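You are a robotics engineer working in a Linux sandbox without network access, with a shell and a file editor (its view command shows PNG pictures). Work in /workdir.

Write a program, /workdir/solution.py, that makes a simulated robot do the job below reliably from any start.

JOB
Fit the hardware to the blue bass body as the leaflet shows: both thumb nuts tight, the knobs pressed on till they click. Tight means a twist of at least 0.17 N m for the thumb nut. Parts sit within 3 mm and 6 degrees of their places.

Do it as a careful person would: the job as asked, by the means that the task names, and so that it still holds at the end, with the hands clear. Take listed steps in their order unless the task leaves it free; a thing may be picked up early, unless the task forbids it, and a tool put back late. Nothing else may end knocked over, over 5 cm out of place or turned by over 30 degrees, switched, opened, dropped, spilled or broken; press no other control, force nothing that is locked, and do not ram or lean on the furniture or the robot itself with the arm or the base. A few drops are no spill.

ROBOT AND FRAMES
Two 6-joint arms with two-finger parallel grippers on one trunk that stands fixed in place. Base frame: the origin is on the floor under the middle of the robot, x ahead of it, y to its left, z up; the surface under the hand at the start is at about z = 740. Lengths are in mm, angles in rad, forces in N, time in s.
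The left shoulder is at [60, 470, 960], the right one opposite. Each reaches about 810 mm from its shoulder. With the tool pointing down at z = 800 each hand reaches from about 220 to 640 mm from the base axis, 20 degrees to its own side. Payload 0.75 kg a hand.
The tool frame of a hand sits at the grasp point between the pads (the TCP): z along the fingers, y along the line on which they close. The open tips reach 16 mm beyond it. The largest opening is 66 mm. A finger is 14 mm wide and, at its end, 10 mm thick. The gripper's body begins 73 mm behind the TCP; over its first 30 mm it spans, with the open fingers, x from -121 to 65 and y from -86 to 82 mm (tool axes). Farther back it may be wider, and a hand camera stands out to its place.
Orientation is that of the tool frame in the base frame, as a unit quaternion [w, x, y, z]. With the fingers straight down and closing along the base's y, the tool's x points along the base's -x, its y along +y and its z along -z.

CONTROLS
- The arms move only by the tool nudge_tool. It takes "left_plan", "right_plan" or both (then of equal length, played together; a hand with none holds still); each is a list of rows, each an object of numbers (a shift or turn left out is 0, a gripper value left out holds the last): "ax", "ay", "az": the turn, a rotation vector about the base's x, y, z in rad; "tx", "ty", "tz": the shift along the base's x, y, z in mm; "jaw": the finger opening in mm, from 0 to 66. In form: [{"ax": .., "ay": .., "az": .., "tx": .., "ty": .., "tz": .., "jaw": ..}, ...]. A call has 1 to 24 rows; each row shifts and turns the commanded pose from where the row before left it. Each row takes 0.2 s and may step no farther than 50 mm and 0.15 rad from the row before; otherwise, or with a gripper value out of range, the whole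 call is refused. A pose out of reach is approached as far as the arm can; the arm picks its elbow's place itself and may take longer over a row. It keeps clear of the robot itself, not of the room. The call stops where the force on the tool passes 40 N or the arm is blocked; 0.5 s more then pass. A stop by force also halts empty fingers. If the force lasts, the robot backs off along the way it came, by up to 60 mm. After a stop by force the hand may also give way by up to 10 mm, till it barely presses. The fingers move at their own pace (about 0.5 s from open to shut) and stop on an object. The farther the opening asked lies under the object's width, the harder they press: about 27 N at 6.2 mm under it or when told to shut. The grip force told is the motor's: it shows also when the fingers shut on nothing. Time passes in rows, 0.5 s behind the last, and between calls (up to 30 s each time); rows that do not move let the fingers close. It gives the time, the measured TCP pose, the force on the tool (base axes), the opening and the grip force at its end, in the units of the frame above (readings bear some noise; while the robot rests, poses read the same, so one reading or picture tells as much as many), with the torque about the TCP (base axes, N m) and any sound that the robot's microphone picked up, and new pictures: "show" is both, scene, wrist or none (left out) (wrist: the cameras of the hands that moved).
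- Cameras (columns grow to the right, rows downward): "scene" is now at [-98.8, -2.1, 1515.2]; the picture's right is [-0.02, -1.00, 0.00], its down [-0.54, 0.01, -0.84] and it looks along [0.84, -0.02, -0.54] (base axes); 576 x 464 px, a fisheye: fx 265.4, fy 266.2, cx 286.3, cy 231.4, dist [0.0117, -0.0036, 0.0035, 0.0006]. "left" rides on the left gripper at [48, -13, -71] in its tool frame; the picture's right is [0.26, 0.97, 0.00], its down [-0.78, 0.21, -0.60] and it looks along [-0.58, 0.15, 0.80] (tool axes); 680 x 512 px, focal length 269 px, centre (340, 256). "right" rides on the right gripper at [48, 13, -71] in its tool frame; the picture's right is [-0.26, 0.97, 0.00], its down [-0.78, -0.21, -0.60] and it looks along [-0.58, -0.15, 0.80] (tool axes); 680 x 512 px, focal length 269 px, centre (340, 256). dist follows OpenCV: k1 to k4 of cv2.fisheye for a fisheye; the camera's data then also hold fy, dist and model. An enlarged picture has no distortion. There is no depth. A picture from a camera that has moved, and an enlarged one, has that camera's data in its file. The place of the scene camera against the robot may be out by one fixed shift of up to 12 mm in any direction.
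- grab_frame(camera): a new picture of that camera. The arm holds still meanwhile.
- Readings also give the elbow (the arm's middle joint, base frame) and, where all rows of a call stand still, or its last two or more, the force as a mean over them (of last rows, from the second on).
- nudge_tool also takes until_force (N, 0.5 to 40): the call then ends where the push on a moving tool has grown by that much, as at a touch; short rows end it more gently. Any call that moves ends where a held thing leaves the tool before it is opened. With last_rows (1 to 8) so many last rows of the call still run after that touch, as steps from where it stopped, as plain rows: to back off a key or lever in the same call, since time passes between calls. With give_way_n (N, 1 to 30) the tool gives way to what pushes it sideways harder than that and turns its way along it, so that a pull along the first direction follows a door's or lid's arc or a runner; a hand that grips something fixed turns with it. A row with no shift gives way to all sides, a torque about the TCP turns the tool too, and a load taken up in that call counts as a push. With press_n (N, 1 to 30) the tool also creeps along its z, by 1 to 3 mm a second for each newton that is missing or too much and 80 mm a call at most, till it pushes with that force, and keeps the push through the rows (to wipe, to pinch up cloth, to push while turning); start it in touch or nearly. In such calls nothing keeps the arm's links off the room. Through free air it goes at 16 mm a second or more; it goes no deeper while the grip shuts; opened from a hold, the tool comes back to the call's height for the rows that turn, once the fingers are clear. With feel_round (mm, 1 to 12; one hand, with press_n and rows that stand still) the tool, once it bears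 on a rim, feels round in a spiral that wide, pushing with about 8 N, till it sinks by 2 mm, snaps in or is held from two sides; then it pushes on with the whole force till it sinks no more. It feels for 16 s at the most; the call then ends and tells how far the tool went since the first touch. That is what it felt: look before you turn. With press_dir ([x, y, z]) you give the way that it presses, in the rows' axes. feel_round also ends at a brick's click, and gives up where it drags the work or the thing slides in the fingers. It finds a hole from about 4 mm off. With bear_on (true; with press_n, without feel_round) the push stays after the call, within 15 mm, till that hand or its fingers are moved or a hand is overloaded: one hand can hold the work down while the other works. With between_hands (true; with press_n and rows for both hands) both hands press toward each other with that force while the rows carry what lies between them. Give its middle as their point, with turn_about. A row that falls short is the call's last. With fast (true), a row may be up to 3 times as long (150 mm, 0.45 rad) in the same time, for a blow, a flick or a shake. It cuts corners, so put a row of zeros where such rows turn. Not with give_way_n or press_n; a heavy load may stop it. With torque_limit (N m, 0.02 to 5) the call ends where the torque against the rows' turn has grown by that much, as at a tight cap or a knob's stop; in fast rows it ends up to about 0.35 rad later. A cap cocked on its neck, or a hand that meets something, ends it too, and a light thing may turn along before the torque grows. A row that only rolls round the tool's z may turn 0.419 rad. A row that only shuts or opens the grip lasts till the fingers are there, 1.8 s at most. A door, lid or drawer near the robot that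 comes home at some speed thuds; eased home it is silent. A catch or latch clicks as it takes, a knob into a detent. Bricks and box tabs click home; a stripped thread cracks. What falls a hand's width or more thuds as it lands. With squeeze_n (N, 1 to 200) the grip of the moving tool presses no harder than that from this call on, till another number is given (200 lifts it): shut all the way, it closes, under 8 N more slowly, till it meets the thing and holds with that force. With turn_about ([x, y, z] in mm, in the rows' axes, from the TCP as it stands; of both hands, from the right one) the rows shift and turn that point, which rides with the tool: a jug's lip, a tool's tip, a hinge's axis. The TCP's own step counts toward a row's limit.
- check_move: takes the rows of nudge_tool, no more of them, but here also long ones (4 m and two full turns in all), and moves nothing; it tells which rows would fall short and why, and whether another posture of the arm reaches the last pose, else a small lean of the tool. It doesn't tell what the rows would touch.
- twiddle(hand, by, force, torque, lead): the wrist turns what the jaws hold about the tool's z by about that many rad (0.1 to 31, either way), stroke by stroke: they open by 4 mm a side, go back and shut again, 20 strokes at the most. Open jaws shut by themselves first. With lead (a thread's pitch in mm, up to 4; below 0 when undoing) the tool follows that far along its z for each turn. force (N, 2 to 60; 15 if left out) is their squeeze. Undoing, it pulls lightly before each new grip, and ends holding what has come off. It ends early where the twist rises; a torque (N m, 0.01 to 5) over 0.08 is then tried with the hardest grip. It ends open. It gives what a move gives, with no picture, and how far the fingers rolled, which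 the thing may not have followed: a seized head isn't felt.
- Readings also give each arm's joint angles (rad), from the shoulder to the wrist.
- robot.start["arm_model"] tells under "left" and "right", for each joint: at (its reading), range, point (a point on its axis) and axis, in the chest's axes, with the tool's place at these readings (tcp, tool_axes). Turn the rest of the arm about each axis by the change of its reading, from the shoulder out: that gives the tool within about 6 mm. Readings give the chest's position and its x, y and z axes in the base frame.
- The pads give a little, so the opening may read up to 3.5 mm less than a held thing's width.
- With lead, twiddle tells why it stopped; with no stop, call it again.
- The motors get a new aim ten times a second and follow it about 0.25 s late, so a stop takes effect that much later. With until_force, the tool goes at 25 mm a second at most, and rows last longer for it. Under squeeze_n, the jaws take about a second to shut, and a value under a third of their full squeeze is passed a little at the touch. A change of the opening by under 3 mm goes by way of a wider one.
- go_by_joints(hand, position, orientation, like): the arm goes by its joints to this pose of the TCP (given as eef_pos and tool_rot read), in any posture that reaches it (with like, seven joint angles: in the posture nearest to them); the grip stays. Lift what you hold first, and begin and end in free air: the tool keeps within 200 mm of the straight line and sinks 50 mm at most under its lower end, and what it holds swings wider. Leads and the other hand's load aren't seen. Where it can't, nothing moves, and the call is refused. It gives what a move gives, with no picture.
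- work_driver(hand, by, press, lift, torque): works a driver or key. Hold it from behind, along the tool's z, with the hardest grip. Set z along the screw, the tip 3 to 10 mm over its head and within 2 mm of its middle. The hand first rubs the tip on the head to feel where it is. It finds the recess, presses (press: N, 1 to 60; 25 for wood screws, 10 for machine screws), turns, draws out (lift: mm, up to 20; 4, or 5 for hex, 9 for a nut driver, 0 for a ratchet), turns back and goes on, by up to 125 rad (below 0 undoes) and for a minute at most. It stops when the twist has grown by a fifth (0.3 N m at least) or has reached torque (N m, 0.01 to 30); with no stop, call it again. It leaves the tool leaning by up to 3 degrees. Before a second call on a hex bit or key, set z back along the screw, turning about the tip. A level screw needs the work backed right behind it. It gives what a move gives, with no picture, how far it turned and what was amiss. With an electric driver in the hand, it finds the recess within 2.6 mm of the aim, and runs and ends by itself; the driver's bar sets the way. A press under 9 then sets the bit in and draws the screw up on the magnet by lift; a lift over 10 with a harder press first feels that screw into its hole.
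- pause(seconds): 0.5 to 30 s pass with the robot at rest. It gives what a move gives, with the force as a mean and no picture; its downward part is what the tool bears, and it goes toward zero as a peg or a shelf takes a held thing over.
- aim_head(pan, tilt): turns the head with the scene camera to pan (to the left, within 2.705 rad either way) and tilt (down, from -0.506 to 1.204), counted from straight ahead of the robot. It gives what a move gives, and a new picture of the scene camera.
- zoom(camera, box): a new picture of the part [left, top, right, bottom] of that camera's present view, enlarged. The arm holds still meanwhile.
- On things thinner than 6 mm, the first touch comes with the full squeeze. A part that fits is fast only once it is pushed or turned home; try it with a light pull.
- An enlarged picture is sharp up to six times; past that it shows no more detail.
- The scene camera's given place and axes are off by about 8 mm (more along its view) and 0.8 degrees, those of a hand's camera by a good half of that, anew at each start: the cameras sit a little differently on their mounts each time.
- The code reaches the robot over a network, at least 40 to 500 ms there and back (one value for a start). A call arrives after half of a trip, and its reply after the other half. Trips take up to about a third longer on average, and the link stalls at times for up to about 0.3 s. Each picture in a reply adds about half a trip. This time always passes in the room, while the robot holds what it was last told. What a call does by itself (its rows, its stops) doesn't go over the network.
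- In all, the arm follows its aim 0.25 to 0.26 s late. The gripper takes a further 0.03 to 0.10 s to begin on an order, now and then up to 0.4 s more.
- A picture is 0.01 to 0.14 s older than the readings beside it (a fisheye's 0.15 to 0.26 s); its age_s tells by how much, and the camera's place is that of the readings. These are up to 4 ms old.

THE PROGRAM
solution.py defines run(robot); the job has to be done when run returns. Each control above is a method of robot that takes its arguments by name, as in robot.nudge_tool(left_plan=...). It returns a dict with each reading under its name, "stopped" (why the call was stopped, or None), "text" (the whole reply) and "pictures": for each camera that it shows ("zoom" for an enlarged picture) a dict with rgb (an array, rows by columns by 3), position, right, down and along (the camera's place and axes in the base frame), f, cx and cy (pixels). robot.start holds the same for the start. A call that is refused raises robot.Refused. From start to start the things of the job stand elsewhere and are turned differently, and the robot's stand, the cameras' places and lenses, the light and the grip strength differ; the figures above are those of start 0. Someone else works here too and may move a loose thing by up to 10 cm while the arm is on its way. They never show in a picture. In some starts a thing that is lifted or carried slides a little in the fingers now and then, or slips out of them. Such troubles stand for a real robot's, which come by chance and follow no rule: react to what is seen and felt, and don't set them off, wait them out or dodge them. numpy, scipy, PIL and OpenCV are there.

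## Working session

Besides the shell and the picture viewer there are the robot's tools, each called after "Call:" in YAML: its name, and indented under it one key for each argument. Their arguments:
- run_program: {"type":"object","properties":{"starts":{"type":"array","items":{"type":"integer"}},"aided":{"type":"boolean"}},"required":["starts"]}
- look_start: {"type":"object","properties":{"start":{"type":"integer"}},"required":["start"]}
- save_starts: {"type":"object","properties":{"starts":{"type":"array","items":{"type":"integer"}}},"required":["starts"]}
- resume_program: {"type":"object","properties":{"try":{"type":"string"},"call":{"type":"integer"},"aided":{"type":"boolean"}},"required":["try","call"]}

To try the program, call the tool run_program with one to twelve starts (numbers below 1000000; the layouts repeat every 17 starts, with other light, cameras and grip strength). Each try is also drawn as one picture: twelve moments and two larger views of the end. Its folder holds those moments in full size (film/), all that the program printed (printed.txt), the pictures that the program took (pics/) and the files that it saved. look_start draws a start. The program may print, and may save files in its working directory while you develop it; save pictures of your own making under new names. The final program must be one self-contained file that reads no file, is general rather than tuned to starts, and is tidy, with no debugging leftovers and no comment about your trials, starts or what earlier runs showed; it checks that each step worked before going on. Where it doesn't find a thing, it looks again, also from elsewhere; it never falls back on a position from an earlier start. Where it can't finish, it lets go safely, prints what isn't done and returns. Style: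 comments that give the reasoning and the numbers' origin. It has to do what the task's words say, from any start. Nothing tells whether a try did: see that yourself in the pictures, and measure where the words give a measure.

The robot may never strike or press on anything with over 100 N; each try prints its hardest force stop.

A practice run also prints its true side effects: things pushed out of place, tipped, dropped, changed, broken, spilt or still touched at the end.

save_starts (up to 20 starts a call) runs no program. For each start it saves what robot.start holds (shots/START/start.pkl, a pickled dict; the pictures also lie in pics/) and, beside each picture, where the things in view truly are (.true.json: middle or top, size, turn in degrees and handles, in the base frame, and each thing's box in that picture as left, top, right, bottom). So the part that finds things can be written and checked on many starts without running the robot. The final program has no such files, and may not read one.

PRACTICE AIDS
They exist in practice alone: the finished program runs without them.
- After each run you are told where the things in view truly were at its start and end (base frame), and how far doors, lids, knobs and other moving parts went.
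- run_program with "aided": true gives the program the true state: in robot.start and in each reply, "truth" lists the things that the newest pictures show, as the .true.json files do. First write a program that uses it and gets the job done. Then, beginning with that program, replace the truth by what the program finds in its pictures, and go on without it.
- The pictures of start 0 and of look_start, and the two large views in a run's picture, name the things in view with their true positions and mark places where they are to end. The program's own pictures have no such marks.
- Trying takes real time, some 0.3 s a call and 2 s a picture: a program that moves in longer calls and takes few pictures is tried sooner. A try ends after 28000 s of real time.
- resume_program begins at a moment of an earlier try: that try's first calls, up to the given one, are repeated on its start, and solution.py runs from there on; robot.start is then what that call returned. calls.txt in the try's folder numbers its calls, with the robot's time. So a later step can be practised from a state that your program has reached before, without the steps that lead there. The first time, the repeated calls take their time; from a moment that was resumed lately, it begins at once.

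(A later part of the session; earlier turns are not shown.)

```bash
cd /workdir && cat src/80_job.py src/85_fit.py
```

```text
# ---------------------------------------------------------------------------
# Getting to know the bench, and finding the parts on it
# ---------------------------------------------------------------------------

class Part:
    def __init__(self, kind, T):
        self.kind, self.T = kind, T


class Workshop:
    """What is known of the bench, the body and the parts, and the ways to look at them."""

    # Poses for the survey: x, distance from the middle line, heading toward the arm's own
    # side, tilt. They keep the hand between the shoulders, where no wall can stand, and well
    # above all that stands on the bench. The last is where the arm waits.
    SURVEY = [(300, 110, 0, -10), (440, 130, -20, 5), (530, 260, -30, 5), (530, 420, 0, 0),
              (430, 440, 90, -10), (400, 440, -90, -15), (310, 400, 0, -10)]
    SURVEY_HEIGHT = 280.0

    def __init__(self, robot):
        self.rig = Rig(robot)
        self.seats, self.loose, self.held = leaflet(), [], None
        self.body = self.bench = self.planner = None
        self.whim = 0.0

    def waiting_pose(self, arm, station=-1):
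        x, y, heading, tilt = self.SURVEY[station]
        side = np.sign(arm.shoulder[1])
        return pose((x, side * y, BENCH + self.SURVEY_HEIGHT), tool_axes(side * np.radians(heading), np.radians(tilt)))

    def park(self, arm):
        if self.planner is None:
            self.rig.follow(arm, [arm.joints_for(self.waiting_pose(arm))], OPEN)
        elif np.linalg.norm(arm.tool()[:3, 3] - self.waiting_pose(arm)[:3, 3]) > 40:
            self.travel(arm, self.waiting_pose(arm))

    def survey(self, shift=(0, 0)):
        """Looks over the whole bench with both hands and maps it anew."""
        views = []
        for arm in self.rig.arms:
            self.park(arm)
        for arm in self.rig.arms:
            for station in range(len(self.SURVEY)):
                q = arm.joints_for(flat_pose(*shift) @ self.waiting_pose(arm, station), easy=False)
                if q is not None:
                    self.rig.follow(arm, [q], OPEN)
                    views.append(self.rig.look(arm))
        if self.body is None:
            self.calibrate(views)
            for view in views:
                view.camera = view.arm.tool(view.q) @ view.arm.mount
                self.rig.hide_fingers(view.arm, view)
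        self.bench, self.loose = Bench(views, self.body), []
        self.update()
        drawmap(self.bench)  #dev
        self.take_stock()

    def calibrate(self, views):
        body, agreement = find_body([view for view in views if view.arm is self.rig.right], BENCH + BODY_HEIGHT)
        note("body", tw(body), agreement)  #dev
        if agreement < 0.3:
            raise Trouble("the body is not in sight")
        calibration, pockets = Calibration(self.rig.arms, body), pocket_edges(POCKETS)
        for arm in self.rig.arms[::-1]:
            stations, seen, jaws = self.stations(arm, calibration.body, pockets), 0, [30, OPEN]
            while stations and (seen < 6 or jaws and seen < 12):
                # The nearest view comes first, then always the one that tells most.
                telling = [(seen > 0) * np.linalg.slogdet(calibration.uncertainty(arm, q))[1] - 6 * np.log(distance)
                           for q, distance in stations]
                q, distance = stations.pop(int(np.argmax(telling)))
                self.rig.follow(arm, [q], OPEN)
                cov = calibration.uncertainty(arm, arm.q)
                view = self.rig.look(arm, apply(calibration.body, pockets.points), 15 + 2 * np.sqrt(cov.diagonal().max()))
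                fit = Fit([view], pockets, calibration.body, cov)
                note("body", len(stations), distance, fit.support, fit.count, tw(inverse(calibration.body) @ fit.T)); draw(fit, [view], "body")  #dev
                if fit.support > 0.75 and fit.count > 100:
                    calibration.add(arm, view.q, view.camera, fit)
                    seen += 1
                if jaws and self.sight_fingers(arm, jaws[0], calibration):
                    jaws.pop(0)
            self.park(arm)
            note("offsets", np.degrees(arm.offsets), tw(inverse(arm.given_mount) @ arm.mount), calibration.body[:3, 3])  #dev
            if seen < 4 or len(jaws) > 1:
                raise Trouble("the cameras can't be calibrated")
        self.body = calibration.body

    def sight_fingers(self, arm, jaw, calibration):
        """The fingertips tell where the camera sits, if they stand out from what is behind them."""
        if jaw != OPEN:
            self.rig.set_jaw(arm, jaw)
        fingers = finger_edges(arm.width)
        view = self.rig.look(arm, apply(arm.tool(), fingers.points), 8, mask=False)
        view.camera = arm.mount
        fit = Fit([view], fingers, np.eye(4), calibration.uncertainty(arm, None))
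        note("finger", fit.support, tw(fit.T)); draw(fit, [view], "finger")  #dev
        if fit.support > 0.9:
            calibration.add(arm, None, view.camera, fit)
        return fit.support > 0.9

    def stations(self, arm, body, pockets):
        """Postures over the near side of the bench that have most of the pockets in sight."""
        view, found = View(self.rig.lenses[arm.side], arm.mount), []
        self.rig.hide_fingers(arm, view)
        points = apply(body, pockets.points[::4])
        bearing = np.arctan2(*(points.mean(0) - arm.shoulder)[1::-1])
        for swing, reach, height in corners((-0.3, 0, 0.3), (330, 440, 540), (130, 220)):
            position = np.r_[arm.shoulder[:2] + reach * np.array([np.cos(bearing + swing), np.sin(bearing + swing)]), body[2, 3] + height]
            for turn, tilt, _ in np.radians(corners((0, 45, -45, 90, -90, 140, -140), (-20, 5, 30, 45), [0])):
                T = pose(position, tool_axes(bearing + turn, tilt))
                if T[0, 3] < points[:, 0].mean() + 40 and abs(T[1, 3]) < 450 and view.shows(apply(inverse(T), points)).mean() > 0.75:
                    q = arm.joints_for(T)
                    if q is not None:
                        found.append((q, np.linalg.norm(apply(T, arm.mount[:3, 3]) - points.mean(0))))
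        return found

    def fitted(self):
        return [seat for seat in self.seats if seat.part is not None]

    def update(self, without=None):
        """Renews the planner's obstacles, leaving out the part that is to be taken."""
        parts = [(part.kind, part.T) for part in self.loose if part is not without]
        parts += [(seat.kind, self.body @ seat.part) for seat in self.fitted()]
        self.planner = Planner(self.bench, self.body, Obstacles(self.bench, self.body, parts), self.whim)

    def travel(self, arm, T):
        """Takes the hand to T, open unless it holds a part, while the other arm waits aside."""
        for other in self.rig.arms:
            if other is not arm and not np.allclose(T, self.waiting_pose(arm)):
                self.park(other)
        holding = self.held is not None and self.held.arm is arm
        points = [HAND, finger_points(arm.width if holding else OPEN)] + ([apply(self.held.T, self.held.kind.points)] if holding else [])
        self.rig.follow(arm, self.planner.route(arm, T, np.vstack(points)), None if holding else OPEN)

    def nearer_arm(self, point):
        """The right arm does the fitting, so it is preferred by 100 mm."""
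        return min(self.rig.arms, key=lambda arm: np.linalg.norm(point[:2] - arm.shoulder[:2]) - 100 * (arm is self.rig.right))

    def lacking(self):
        """The kinds of which more are still to be fitted than are known to lie about."""
        wanted, known = [seat.kind for seat in self.seats if seat.part is None], [part.kind for part in self.loose]
        return [kind for kind in dict.fromkeys(wanted) if wanted.count(kind) > known.count(kind)]

    def take_stock(self):
        """Has a close look at the spots that may be parts, the fair matches first."""
        waiting = sorted(self.bench.spots, key=lambda spot: spot.middle[1])
        for limit in (1.0, 1.8, 3.0):
            for spot in list(waiting):
                if any(spot.unlike(kind) < limit for kind in self.lacking()):
                    waiting.remove(spot)
                    part = self.inspect(spot, [kind for kind in self.lacking() if spot.unlike(kind) < 3])
                    if part:
                        self.bench.take(spot)
                        self.loose.append(part)
                        self.update()

    def inspect(self, spot, kinds):
        """Gives the part on a spot, if it is of one of these kinds."""
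        arm, length = self.nearer_arm(spot.middle), max(kind.size[0] for kind in kinds)
        T = self.planner.viewpoint(arm, spot.middle, 150 + 0.5 * length)
        if T is None:
            return None
        self.travel(arm, T)
        view = self.rig.look(arm, spot.middle + turned([(length / 2, 0), (length / 2, 20)]), 12)
        fits = []
        for kind in kinds:
            # The footprint of a small part tells little about its turn.
            turns = {SADDLE: range(0, 180, 30), BATTERY: (0, 25, -25, 180, 205, 155)}.get(kind, (0, 180)[:1 + (kind.turns == 1)])
            cov = spread((6, 6, 1.5), (0.5, 0.5, 0.01 if not kind.turns else 10 if len(turns) > 2 else 5))
            for turn in np.radians(turns):
                guess = flat_pose(*spot.middle, spot.yaw + turn) @ flat_pose(*-kind.middle[:2])
                fits.append((Fit([view], kind.shape, guess, cov), kind))
        fit, kind = max(fits, key=lambda pair: pair[0].support)
        note("inspect", kind.name, arm.side, "%.1f" % spot.unlike(kind), {k.name: round(max(float(f.support) for f, j in fits if j is k), 2) for k in kinds}, fit.count, tw(fit.T)); draw(fit, [view], "inspect_" + kind.name)  #dev
        return Part(kind, flat_pose(*fit.T[:2, 3], spot.middle[2], yaw_of(fit.T))) if self.convincing(fit) else None

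    @staticmethod
    def convincing(fit):
        return fit.support > 0.48 and fit.count > 20

    def sight(self, arm, shape, T, cov, hidden=(), tag=""):
        """Fits a shape to an enlarged picture of the place where it is expected."""
        view = self.rig.look(arm, apply(T, shape.points), 10)
        for piece in hidden:
            view.hide(piece, 2)
        fit = Fit([view], shape, T, cov)
        note(tag, fit.support, fit.count, tw(inverse(T) @ fit.T)); draw(fit, [view], tag)  #dev
        return fit

    def held_pieces(self, arm):
        return [apply(arm.tool() @ self.held.T, piece) for piece in self.held.kind.shape.pieces] if self.held else []

    def landmarks(self):
        """The body as it looks by now: its empty pockets and the parts fitted so far."""
        fitted = self.fitted()
        empty = [name for name, (x, y, _, _) in POCKETS.items() if not any(np.allclose(s.pose()[:2, 3], (x, y), atol=5) for s in fitted)]
        marks = [pocket_edges([name]).marks for name in empty] + [moved(s.part, s.kind.shape.marks) for s in fitted if s.kind in (PICKUP, REST)]
        pieces = [apply(s.part, piece) for s in fitted for piece in s.kind.shape.pieces if s.kind in (REST, PLATE)]
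        screens = [apply(s.part, piece) for s in fitted for piece in s.kind.shape.pieces if s.kind not in (REST, PLATE)]
        return Shape(pieces, marks, 2.5, screens)

    def sight_body(self, arm):
        """Finds the body anew from where the hand is. That follows any shift of it, and takes
        up what the calibration has left of the arm's errors in this posture."""
        view, landmarks = self.rig.look(arm), self.landmarks()
        for piece in self.held_pieces(arm):
            view.hide(piece, 4)
        if len(landmarks.edges(view, self.body)) < 40:
            return self.body
        for cov in (spread((1.5, 1.5, 0.8), (0.25, 0.25, 0.5)), spread((8, 8, 0.8), (0.25, 0.25, 3))):
            fit = Fit([view], landmarks, self.body, cov)
            note("landmarks", fit.support, fit.count, tw(inverse(self.body) @ fit.T), "sd", deg6(np.sqrt(np.diag(fit.cov)))); draw(fit, [view], "landmarks")  #dev
            if fit.support > 0.6:
                self.body = flat_pose(*fit.T[:2, 3], self.body[2, 3], yaw_of(fit.T))
                return fit.T
        raise Trouble("the body is not where it was")

    def seat_view(self, arm, body, seat):
        """An enlarged view of a seat, in the body's frame, with the parts round it masked."""
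        T = body @ seat.pose()
        view = self.rig.look(arm, apply(T, seat.kind.points), 10)
        others = [apply(body @ other.part, piece) for other in self.fitted() if other is not seat for piece in other.kind.shape.pieces]
        for piece in [piece for piece in others if piece[:, 2].max() > apply(T, seat.kind.middle)[2]] + self.held_pieces(arm):
            view.hide(piece, 2)
        view.camera = inverse(body) @ view.camera
        return view

    @staticmethod
    def fit_seated(views, seat, guess, mm, degrees):
        kind = seat.kind
        shape = Shape(kind.shape.pieces, [kind.shape.marks], kind.shape.step, floor=-guess[2, 3] - 4)
        fit = Fit(views, shape, guess, spread(mm, (degrees, degrees, degrees if kind.turns else 0.01)))
        note("seated", kind.name, fit.support, fit.count, tw(inverse(guess) @ fit.T), "sd", deg6(np.sqrt(np.diag(fit.cov)))); draw(fit, views, "seat_" + kind.name)  #dev
        return fit


# ---------------------------------------------------------------------------
# Fetching the parts
# ---------------------------------------------------------------------------

class Handling(Workshop):
    def pick(self, arm, part, grip):
        kind, rig = part.kind, self.rig
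        self.update()
        self.travel(arm, raised(part.T @ grip.start, HOVER))
        cov = spread((4, 4, 1.5), (0.5, 0.5, 3 if kind.turns else 0.01))
        fit = self.sight(arm, kind.shape, part.T, cov, tag="hover_" + kind.name)
        if not self.convincing(fit):
            raise Trouble(f"the {kind.name} is no longer where it was")
        part.T = fit.T
        T = fit.T @ grip.start
        rig.line(arm, raised(T, kind.size[2]), 15, jaw=grip.opening)
        rig.settle(arm, raised(T, kind.size[2]), tolerance(2, 5, 2))
        rig.line(arm, T, 5)
        if not rig.settle(arm, T, tolerance(1, 1, 1.2), PAD):
            raise Trouble(f"the fingers don't get down round the {kind.name}")
        note("grip at", deg6(arm.error(T, PAD)))  #dev
        rig.set_jaw(arm, 0, squeeze_n=FULL)
        note("width", arm.width, arm.grip)  #dev
        if not grip.width - 3.5 < arm.width < grip.span + 2.5:
            raise Trouble(f"the fingers missed the {kind.name}")
        # Shutting centres the part between the fingers, but doesn't move it along them.
        part.arm, part.grip, part.T = arm, grip, inverse(arm.tool()) @ T @ inverse(grip.T)
        part.T[1, 3] -= apply(part.T, grip.point)[1]
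        self.loose.remove(part)
        self.held = part
        self.update()
        rig.line(arm, raised(T, 35), 10)

    def check_hold(self):
        """Sees how the part lies in the fingers now; it may have slid."""
        part, arm = self.held, self.held.arm
        if arm.width < part.grip.width - 6:
            raise Trouble(f"the {part.kind.name} has left the fingers")
        view = self.rig.look(arm, apply(arm.tool() @ part.T, part.kind.points), 12)
        view.camera = arm.mount
        fits = []
        for mm, degrees in ((1.2, 2.5), (4, 9)):
            fits.append(Fit([view], part.kind.shape, part.T, spread(mm, (degrees, degrees, degrees if part.kind.turns else 0.01))))
            note("held", part.kind.name, fits[-1].support, fits[-1].count, tw(inverse(part.T) @ fits[-1].T), arm.width); draw(fits[-1], [view], "held")  #dev
        fit = fits[1] if fits[1].support > fits[0].support + 0.08 else fits[0]
        if not self.convincing(fit):
            raise Trouble(f"the {part.kind.name} is not in the fingers as it should be")
        part.T = fit.T

    def let_go(self):
        arm = self.held.arm
        self.rig.set_jaw(arm, min(OPEN, arm.width + 6))
        self.held = None
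        self.rig.line(arm, raised(arm.tool(), 25), 6)

    def set_down(self, place):
        part, arm = self.held, self.held.arm
        self.travel(arm, raised(place @ inverse(part.T), 40))
        self.check_hold()
        T = place @ inverse(part.T)
        self.rig.line(arm, raised(T, 5))
        self.rig.settle(arm, raised(T, 4), tolerance(2, 1.5, 1.5), part.T[:3, 3])
        self.rig.line(arm, raised(T, -1.5), 2, free=False)
        note("set down", deg6(arm.error(T, part.T[:3, 3])))  #dev
        now = arm.tool() @ part.T
        part.T = flat_pose(*now[:2, 3], place[2, 3], yaw_of(now))
        self.loose.append(part)
        self.let_go()
        self.update()

    def fetch(self, seat):
        """Gets a part for a seat into the right hand."""
        parts = [part for part in self.loose if part.kind is seat.kind]
        for part in sorted(parts, key=lambda part: np.linalg.norm(part.T[:3, 3] - self.body[:3, 3])):
            if self.bring(part, self.body @ seat.release()):
                return
        raise Trouble(f"there is no {seat.kind.name} that can be gripped")

    def bring(self, part, goal):
        """A part that the right hand can't take in a grip that suits its seat is first set
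        down where it can."""
        kind, right = part.kind, self.rig.right
        for _ in range(3):
            self.update(without=part)
            fitting = self.planner.fitting_grips(right, kind, goal)
            if not fitting:
                break
            direct = self.planner.picks(right, part.T, fitting)
            note("direct", kind.name, tw(part.T), fitting[0][0], direct[0][0] if direct else None)  #dev
            if direct and direct[0][0] < fitting[0][0] + 6 + self.whim:
                self.pick(right, part, direct[0][1])
                return True
            any_grips = [(grip.cost, grip) for grip in grips(kind, False)]
            picks = [(arm, self.planner.picks(arm, part.T, any_grips)) for arm in self.rig.arms]
            arm, picks = min(picks, key=lambda pair: pair[1][0][0] if pair[1] else np.inf)
            cost, grip, place = self.planner.relay(arm, kind, picks, right, fitting) if picks else (np.inf, None, None)
            if cost == np.inf:
                break
            note("relay", arm.side, cost, picks[0][0], tw(place), "tilt", np.degrees(grip.tilt), "skew", np.degrees(grip.skew))  #dev
            self.pick(arm, part, grip)
            self.set_down(place)
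        return False


# ---------------------------------------------------------------------------
# Fitting the parts
# ---------------------------------------------------------------------------

class Fitting(Handling):
    def offer(self, seat):
        """Holds the part over its seat, and looks at both from there; gives the part's goal."""
        arm, kind = self.rig.right, seat.kind
        cost, end = self.planner.placing(arm, kind, self.held.grip, self.body @ seat.release())
        seat.turn = seat.turn @ inverse(self.body @ seat.release()) @ end
        if kind is NUT:
            seat.turn = seat.turn @ flat_pose(yaw=arm.joints_for(end @ self.held.grip.T)[5] + 2.0)
        self.travel(arm, raised(self.body @ seat.pose() @ inverse(self.held.T), kind.entry + 32))
        body = self.sight_body(arm)
        if seat.base is not None:
            fit = self.fit_seated([self.seat_view(arm, body, seat.base)], seat.base, seat.base.part, (0.6, 0.6, 0.3), 0.4)
            if self.convincing(fit):
                body = body @ fit.T @ inverse(seat.base.part)
        self.check_hold()
        return body @ seat.pose()

    def lower(self, goal, height):
        """Lowers the held part toward this height over its goal; gives the height it gets to."""
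        arm = self.rig.right
        self.rig.line(arm, raised(goal, height) @ inverse(self.held.T), 2, free=False)
        note("lowered", height, rel(self, goal))  #dev
        return self.height(goal)

    def height(self, goal):
        return (self.rig.right.tool() @ self.held.T)[2, 3] - goal[2, 3]

    def line_up(self, goal):
        rig, arm, kind = self.rig, self.rig.right, self.held.kind
        T = goal @ inverse(self.held.T)
        rig.line(arm, raised(T, kind.entry + 6))
        rig.settle(arm, raised(T, kind.entry + 2.5), tolerance(0.5, 1.0, 0.5), self.held.T[:3, 3])
        note("settled", rel(self, goal))  #dev

    def insert(self, goal):
        """Lowers the held part into its seat. If it comes to bear on the rim, it is made to
        feel its way in. Tells whether it went in."""
        kind = self.held.kind
        bottom = kind.entry - kind.depth
        self.line_up(goal)
        if self.lower(goal, kind.entry - 4) < kind.entry - 2 and self.lower(goal, bottom - 2) < bottom + 1.2:
            return True
        self.rig.play(self.rig.right, [{}, {}], press_n=8, feel_round=4, press_dir=[0, 0, -1])
        note("felt", rel(self, goal))  #dev
        return self.height(goal) < bottom + max(1.8, 0.4 * kind.depth)

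    def examine(self, seat):
        """Looks at a seat from two sides; gives the pose of the part there, or None."""
        arm, views = self.rig.right, []
        for _ in range(2):
            q = arm.q.copy()
            q[5] -= np.copysign(2.2, q[5]) * len(views)
            self.rig.follow(arm, [arm.joints_for(raised(arm.tool(q), 25 * (not views)), q, easy=False)], OPEN)
            views.append(self.seat_view(arm, self.sight_body(arm), seat))
        fits = [self.fit_seated(views, seat, seat.pose(), *spreads) for spreads in ((1, 1.5), (4, 6))]
        fit = fits[1] if fits[1].support > fits[0].support + 0.08 else fits[0]
        return fit.T if self.convincing(fit) else None
```

```bash
cd /workdir && cat dev/x10.py dev/devwrap.py dev/smoke.py dev/x7.py build.py dev/t30.py dev/t20.py
```

```text
def place(J,seat):
    R=J.rig.right
    if J.held is None: J.fetch(seat)
    for k in range(3):
        goal=J.offer(seat)
        if k==0: checkpoint(J,'offered '+seat.kind.name)
        if seat.kind is KNOB:
            J.line_up(goal)
            for h in (8,4,0,-4,-8,-12,-16):
                r=J.rig.line(R,raised(goal,h)@inverse(J.held.T),2,free=False); note('knob',h,rel(J,goal),r['right_ft_force'],J.rig.clicks)
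                if 'click' in r['text']: break
            J.lower(goal,J.height(goal)); break
        if J.insert(goal): break
        J.rig.line(R,raised(R.tool(),20))
    else: raise Trouble('no insertion')
    J.let_go(); T=J.examine(seat); note('RESULT',seat.kind.name,None if T is None else tw(inverse(seat.pose())@T))
    seat.part=seat.pose() if T is None else T; J.update()
def main(robot):
    J=Fitting(robot); J.survey(); note('lacking',[k.name for k in J.lacking()]); checkpoint(J,'surveyed')
    for seat in J.seats:
        if seat.kind is NUT: continue
        for attempt in range(2):
            try: place(J,seat); checkpoint(J,'done '+seat.kind.name); break
            except Trouble as t:
                note('TROUBLE',t); arm=J.held.arm if J.held else None
                if arm and arm.width>J.held.grip.width-4 and arm is J.rig.right: J.rig.line(arm,raised(arm.tool(),20)); continue
                J.held=None
                for a in J.rig.arms: J.rig.set_jaw(a,min(66,a.width+10)); J.rig.line(a,raised(a.tool(),40))
                J.whim=1; J.survey(); J.whim=0
run=guarded(main)
import pickle as _pickle, time as _time, traceback as _tb, os as _os, json as _json, io as _io
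np.set_printoptions(precision=2,suppress=True,linewidth=200)
_LOG=open('notes.txt','w')
class Tap:
    calls=[]; base=0
    def __init__(s,robot):
        s._r=robot; s.start=robot.start; s.Refused=robot.Refused
        Tap.calls=[('start',{},s._strip(robot.start))]; Tap.t0=_time.time()
    @staticmethod
    def _strip(r):
        r=dict(r); r['pictures']={c:{k:v for k,v in p.items() if k!='rgb'} for c,p in r.get('pictures',{}).items()}; return r
    def __getattr__(s,name):
        if name.startswith('__'): raise AttributeError(name)
        def f(**kw):
            r=getattr(s._r,name)(**kw); Tap.calls.append((name,kw,s._strip(r)))
            extra=[l for l in r['text'].split('\n') if not l.startswith(('left','right','time','chest','head','taken','truth','stops so far','stopped')) and 'of its own' not in l]
            if extra or r.get('stopped'): note('   !',name,r.get('stopped'),extra)
            if len(Tap.calls)%100==0: dump()
            return r
        return f
def ncall(): return Tap.base+len(Tap.calls)-1
def note(*a): print('[%d]'%ncall(),*[round(float(x),2) if isinstance(x,(float,np.floating)) else x for x in a],file=_LOG,flush=True)
def tw(T):
    t=to_twist(T); return np.r_[t[:3],np.degrees(t[3:])]
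def deg6(t): return np.r_[t[:3],np.degrees(t[3:])]
def dump():
    if not getattr(Tap,'offline',0): _pickle.dump(Tap.calls,open('log.pkl','wb'))
def _named(): return {id(v):k for k,v in globals().items() if not k.startswith('_') and (isinstance(v,type) and v.__module__==Tap.__module__ or type(v).__module__==Tap.__module__ and k.isupper())}
def checkpoint(job,tag=''):
    import gzip
    named=_named(); _os.makedirs('ckpt',exist_ok=True)
    class P(_pickle.Pickler):
        def persistent_id(s,o): return 'robot' if isinstance(o,Tap) else named.get(id(o))
    with gzip.open('ckpt/%04d.pkl'%ncall(),'wb',1) as f: P(f,2).dump(job)
    note('CHECKPOINT',tag)
def restore(path,robot):
    import gzip
    class U(_pickle.Unpickler):
        def persistent_load(s,k): return robot if k=='robot' else globals()[k]
    return U(gzip.open(path)).load()
def resumed(robot):
    "the job of /workdir/dev/resume.txt if this try is a resumed one"
    if robot.start.get('time',0)<1: return None
    run,call=open('/workdir/dev/resume.txt').read().split(); Tap.base=int(call)
    return restore('/workdir/runs/%s/ckpt/%04d.pkl'%(run,int(call)),robot)
def guarded(main):
    def run(robot):
        try: main(Tap(robot))
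        except Exception: note(_tb.format_exc()); print(_tb.format_exc()[-600:])
        finally: note('real %.0f s'%(_time.time()-Tap.t0)); dump()
    return run
def draw(fit,views,tag):
    from PIL import Image
    _os.makedirs('fits',exist_ok=True)
    for k,v in enumerate(views):
        im=(255*(v.rgb/255.)**.7).astype(np.uint8); im[v.open==0]=(im[v.open==0]*.7+[30,0,30]).astype(np.uint8)
        if hasattr(fit,'matched'):
            p=fit.profiles
            for u,m,w in zip(p.pixels,fit.matched,p.view_of):
                if w==k: cv2.circle(im,tuple((u*16).round().astype(int)),18,(0,255,0) if m else (255,0,0),-1,cv2.LINE_AA,4)
        Image.fromarray(im).save('fits/%04d_%s%s.jpg'%(ncall(),tag.replace(' ','_'),k or ''),quality=85)
def drawmap(b):
    from PIL import Image
    H=b.loose; im=cv2.applyColorMap(np.clip(np.sqrt(H)*14,0,255).astype(np.uint8),cv2.COLORMAP_TURBO)[...,::-1].copy(); im[H==0]=0; im[(H==0)&~b.top]=60
    for sp in b.spots:
        box=cv2.boxPoints(cv2.minAreaRect(sp.xy.astype(np.float32))); cv2.polylines(im,[np.stack(b.grid.index(box)[::-1],1).astype(np.int32)],True,{'brass':(255,200,0),'dark':(255,0,255),'light':(255,255,255)}[sp.colour])
    _os.makedirs('fits',exist_ok=True); Image.fromarray(im[::-1,::-1]).save('fits/%04d_map.png'%ncall())
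def rel(J,goal): a=J.held.arm; return tw(inverse(goal)@a.tool()@J.held.T)
"runs a dev main against a kinematic stand-in (no physics, fits stubbed) from a surveyed checkpoint: python3 dev/smoke.py run [dev files]"
from lib import *
import time
run=sys.argv[1]; m=module(build.devsource(['/workdir/'+f for f in sys.argv[2:]]),'/tmp/smoke'); m.Job=getattr(m,'Job',m.Fitting)
J=m.restore(sorted(glob.glob(f'/workdir/runs/{run}/ckpt/*.pkl'))[0],None); J.seats=m.leaflet()
fresh=[c for c in vars(m).values() if isinstance(c,type) and issubclass(c,m.Workshop)][-1]
class Bot:
    start=newrun(run)[0][2]; Refused=ValueError
K=fresh(Bot); K.rig=J.rig; K.body,K.bench,K.loose=J.body,J.bench,J.loose; J=K
for p in J.loose: p.T=m.flat_pose(*p.T[:2,3],J.bench.level,m.yaw_of(p.T))
rig=J.rig; rig.lenses=Bot.start['pictures']; J.update(); N=[0]
def follow(arm,path,jaw=None,free=True,pace=.11,**o):
    assert all(q is not None for q in path); arm.q=path[-1].copy(); N[0]+=1
    if jaw is not None: arm.width=jaw
    return dict(text='',stopped=None,right_ft_force=0,right_wrist_torque=[0,0,0])
def play(arm,rows,**o):
    N[0]+=1
    if 'jaw' in rows[0]: arm.width=rows[0]['jaw'] or getattr(J,'_w',20)
    return dict(text='',stopped=None,right_ft_force=0,right_wrist_torque=[0,0,0])
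def call(control,**kw):
    N[0]+=1; a=getattr(rig,kw['camera']); p=dict(rig.lenses[a.side]); C=m.Arm.chain(a,a.q)[0]@a.given_mount
    p.update(position=C[:3,3],right=C[:3,0],down=C[:3,1],along=C[:3,2]); return dict(pictures={a.side:p,'zoom':p})
rig.follow,rig.play,rig.call=follow,play,call
pick=fresh.pick
def pick2(s,arm,part,grip): J._w=grip.width; return pick(s,arm,part,grip)
fresh.pick=pick2
class FakeFit:
    def __init__(s,views,shape,guess,cov): s.T,s.cov,s.support,s.count=guess,cov,np.float64(.9),100
m.Fit=FakeFit; m.draw=lambda *a:None; m.checkpoint=lambda *a:None; fresh.survey=lambda s,*a,**k:None
m.Tap.calls=[0]; m.resumed=lambda r:J
for c in [c for c in list(vars(m)) if vars(m)[c] is fresh]: setattr(m,c,lambda r:J)
t=time.time(); m.main(Bot); print('calls',N[0],'fitted',len(J.fitted()),'%.0f s'%(time.time()-t)); os.system('grep -a "TROUBLE\|relay" /tmp/smoke/notes.txt | cut -c1-150')
def st(J,goal,r,tag):
    R=J.rig.right; lead=R.converge(R.command,R.q)-R.q; P=inverse(goal)@R.tool()@J.H
    note(tag,P[:3,3],'tilt',np.degrees(P[:2,2]),'q6',R.q[5],'lead',lead*1000,'tq',r['right_wrist_torque'][2],'F',r['right_ft_force'],R.width,R.grip)
def main(robot):
    J=resumed(robot); rig=J.rig; rig.clicks=0; R=rig.right; goal=J.goal
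    note(J.insert(goal)); checkpoint(J,'nut on')
    J.H=H=J.held.T; note('H',tw(H))
    def roll(to,z,**o):
        T=R.tool(); T=T@flat_pose(yaw=to-R.q[5]); yaw=yaw_of(T@H); T=goal@flat_pose(z=z,yaw=yaw-yaw_of(goal))@inverse(H)
        q=R.q.copy(); q[5]=to; q=R.joints_for(T,q,False); return rig.follow(R,[q],free=False,pace=.29,fast=True,**o)
    r=rig.set_jaw(R,0,squeeze_n=8); st(J,goal,r,'soft')
    for k in range(7):
        z=max(1,3.5-k)
        for to in (0,2.6):
            if R.q[5]<to-.2: r=roll(to,z); st(J,goal,r,'fwd')
        r=rig.set_jaw(R,32); st(J,goal,r,'open')
        for to in (0,-2.6): r=roll(to,z); st(J,goal,r,'back')
        if k in (0,3,6):
            fit=J.sight(R,NUT.shape,goal,spread((1.5,1.5,3),(1,1,.01)),tag='nut')
        r=rig.set_jaw(R,0,squeeze_n=8); st(J,goal,r,'shut')
    checkpoint(J,'strokes')
run=guarded(main)
"python3 build.py -> final solution.py (lines ending in #dev are dropped); python3 build.py dev [files] -> development build"
import sys,glob
def source(dev=False):
    s=''.join(open(f).read() for f in sorted(glob.glob('/workdir/src/*.py')))
    return s if dev else ''.join(l for l in s.splitlines(True) if not l.rstrip().endswith('#dev'))
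def devsource(files=()):
    return source(True).rstrip()+'\n\n\n'+open('/workdir/dev/devwrap.py').read()+'\n'+''.join(open(f).read() for f in files)
if __name__=='__main__':
    s=devsource(sys.argv[2:]) if len(sys.argv)>1 else source().rstrip()+'\n'
    open('/workdir/solution.py','w').write(s); compile(s,'solution.py','exec'); print(len(s.splitlines()),'lines')
"rebuilds the bench of a surveyed run with the present code, puts the true parts in, and plans every part"
from lib import *
import time
m=module(build.devsource()); globals().update({k:v for k,v in m.__dict__.items() if not k.startswith('__')})
def rebuilt(run):
    globals().setdefault("Job",m.Fitting); m.Job=m.Fitting; J=restore(sorted(glob.glob(f'/workdir/runs/{run}/ckpt/*.pkl'))[0],None); L=newrun(run); views=[]; J.whim=0
    for a in J.rig.arms: a.length=np.linalg.norm(a.pivots[[2,4]]-a.pivots[[1,2]],axis=1).sum(); a.wrist_in_tool=apply(inverse(a.rest_tool),a.pivots[4])
    saved=[(a.q.copy(),a.width) for a in J.rig.arms]
    for e in L[1:]:
        if 'left_eef_pos' in e[2]:
            for a in J.rig.arms: a.read(e[2])
        if e[0]=='grab_frame' and len(views)<14:
            a=getattr(J.rig,e[1]['camera']); p=pic(e); q=a.joints_at(p); v=View(p,a.tool(q)@a.mount); v.arm,v.q=a,q; J.rig.hide_fingers(a,v); views.append(v)
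    for a,(q,w) in zip(J.rig.arms,saved): a.q,a.width=q,w
    J.bench=Bench(views,J.body); J.known=J.loose; J.loose=[]; J.update(); return J
if __name__=='__main__':
    ims=[]
    for s in (34,35,36,54,38,39,40,41,42):
        J=rebuilt(f'018_start{s}'); drawmap(J.bench); ims.append(np.array(Image.open('fits/-001_map.png')))
        kinds=list(dict.fromkeys(x.kind for x in J.seats))
        print(s,len(J.planner.obstacles.levels),[(tuple(sp.middle[:2].round().astype(int).tolist())) for sp in J.bench.spots if min(sp.unlike(k) for k in kinds)<1.0 and J.planner.viewpoint(J.nearer_arm(sp.middle),sp.middle,162) is None], sum(min(sp.unlike(k) for k in kinds)<1.0 for sp in J.bench.spots))
    mont(ims,'/workdir/pics/m.png',3,600)
import pickle,numpy as np,sys
np.set_printoptions(precision=1,suppress=True,linewidth=200)
run,base,a,b=sys.argv[1],*map(int,sys.argv[2:5])
L=pickle.load(open(f'runs/{run}/log.pkl','rb'))
for i,(n,kw,r) in enumerate(L):
    if a<=base+i<=b and n in('nudge_tool','twiddle','pause'):
        s='left' if 'left_plan' in kw else 'right'
        rows=kw.get(s+'_plan',[{}]); d=np.array([[x.get(k,0) for k in('tx','ty','tz')] for x in rows]).sum(0)
        print(base+i,s[0],len(rows),d,np.array(r[s+'_eef_pos']),r[s+'_ft_force'],r.get(s+'_mean force'),r['time'],(r['stopped'] or '')[:60],{k:v for k,v in kw.items() if 'plan' not in k})
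```

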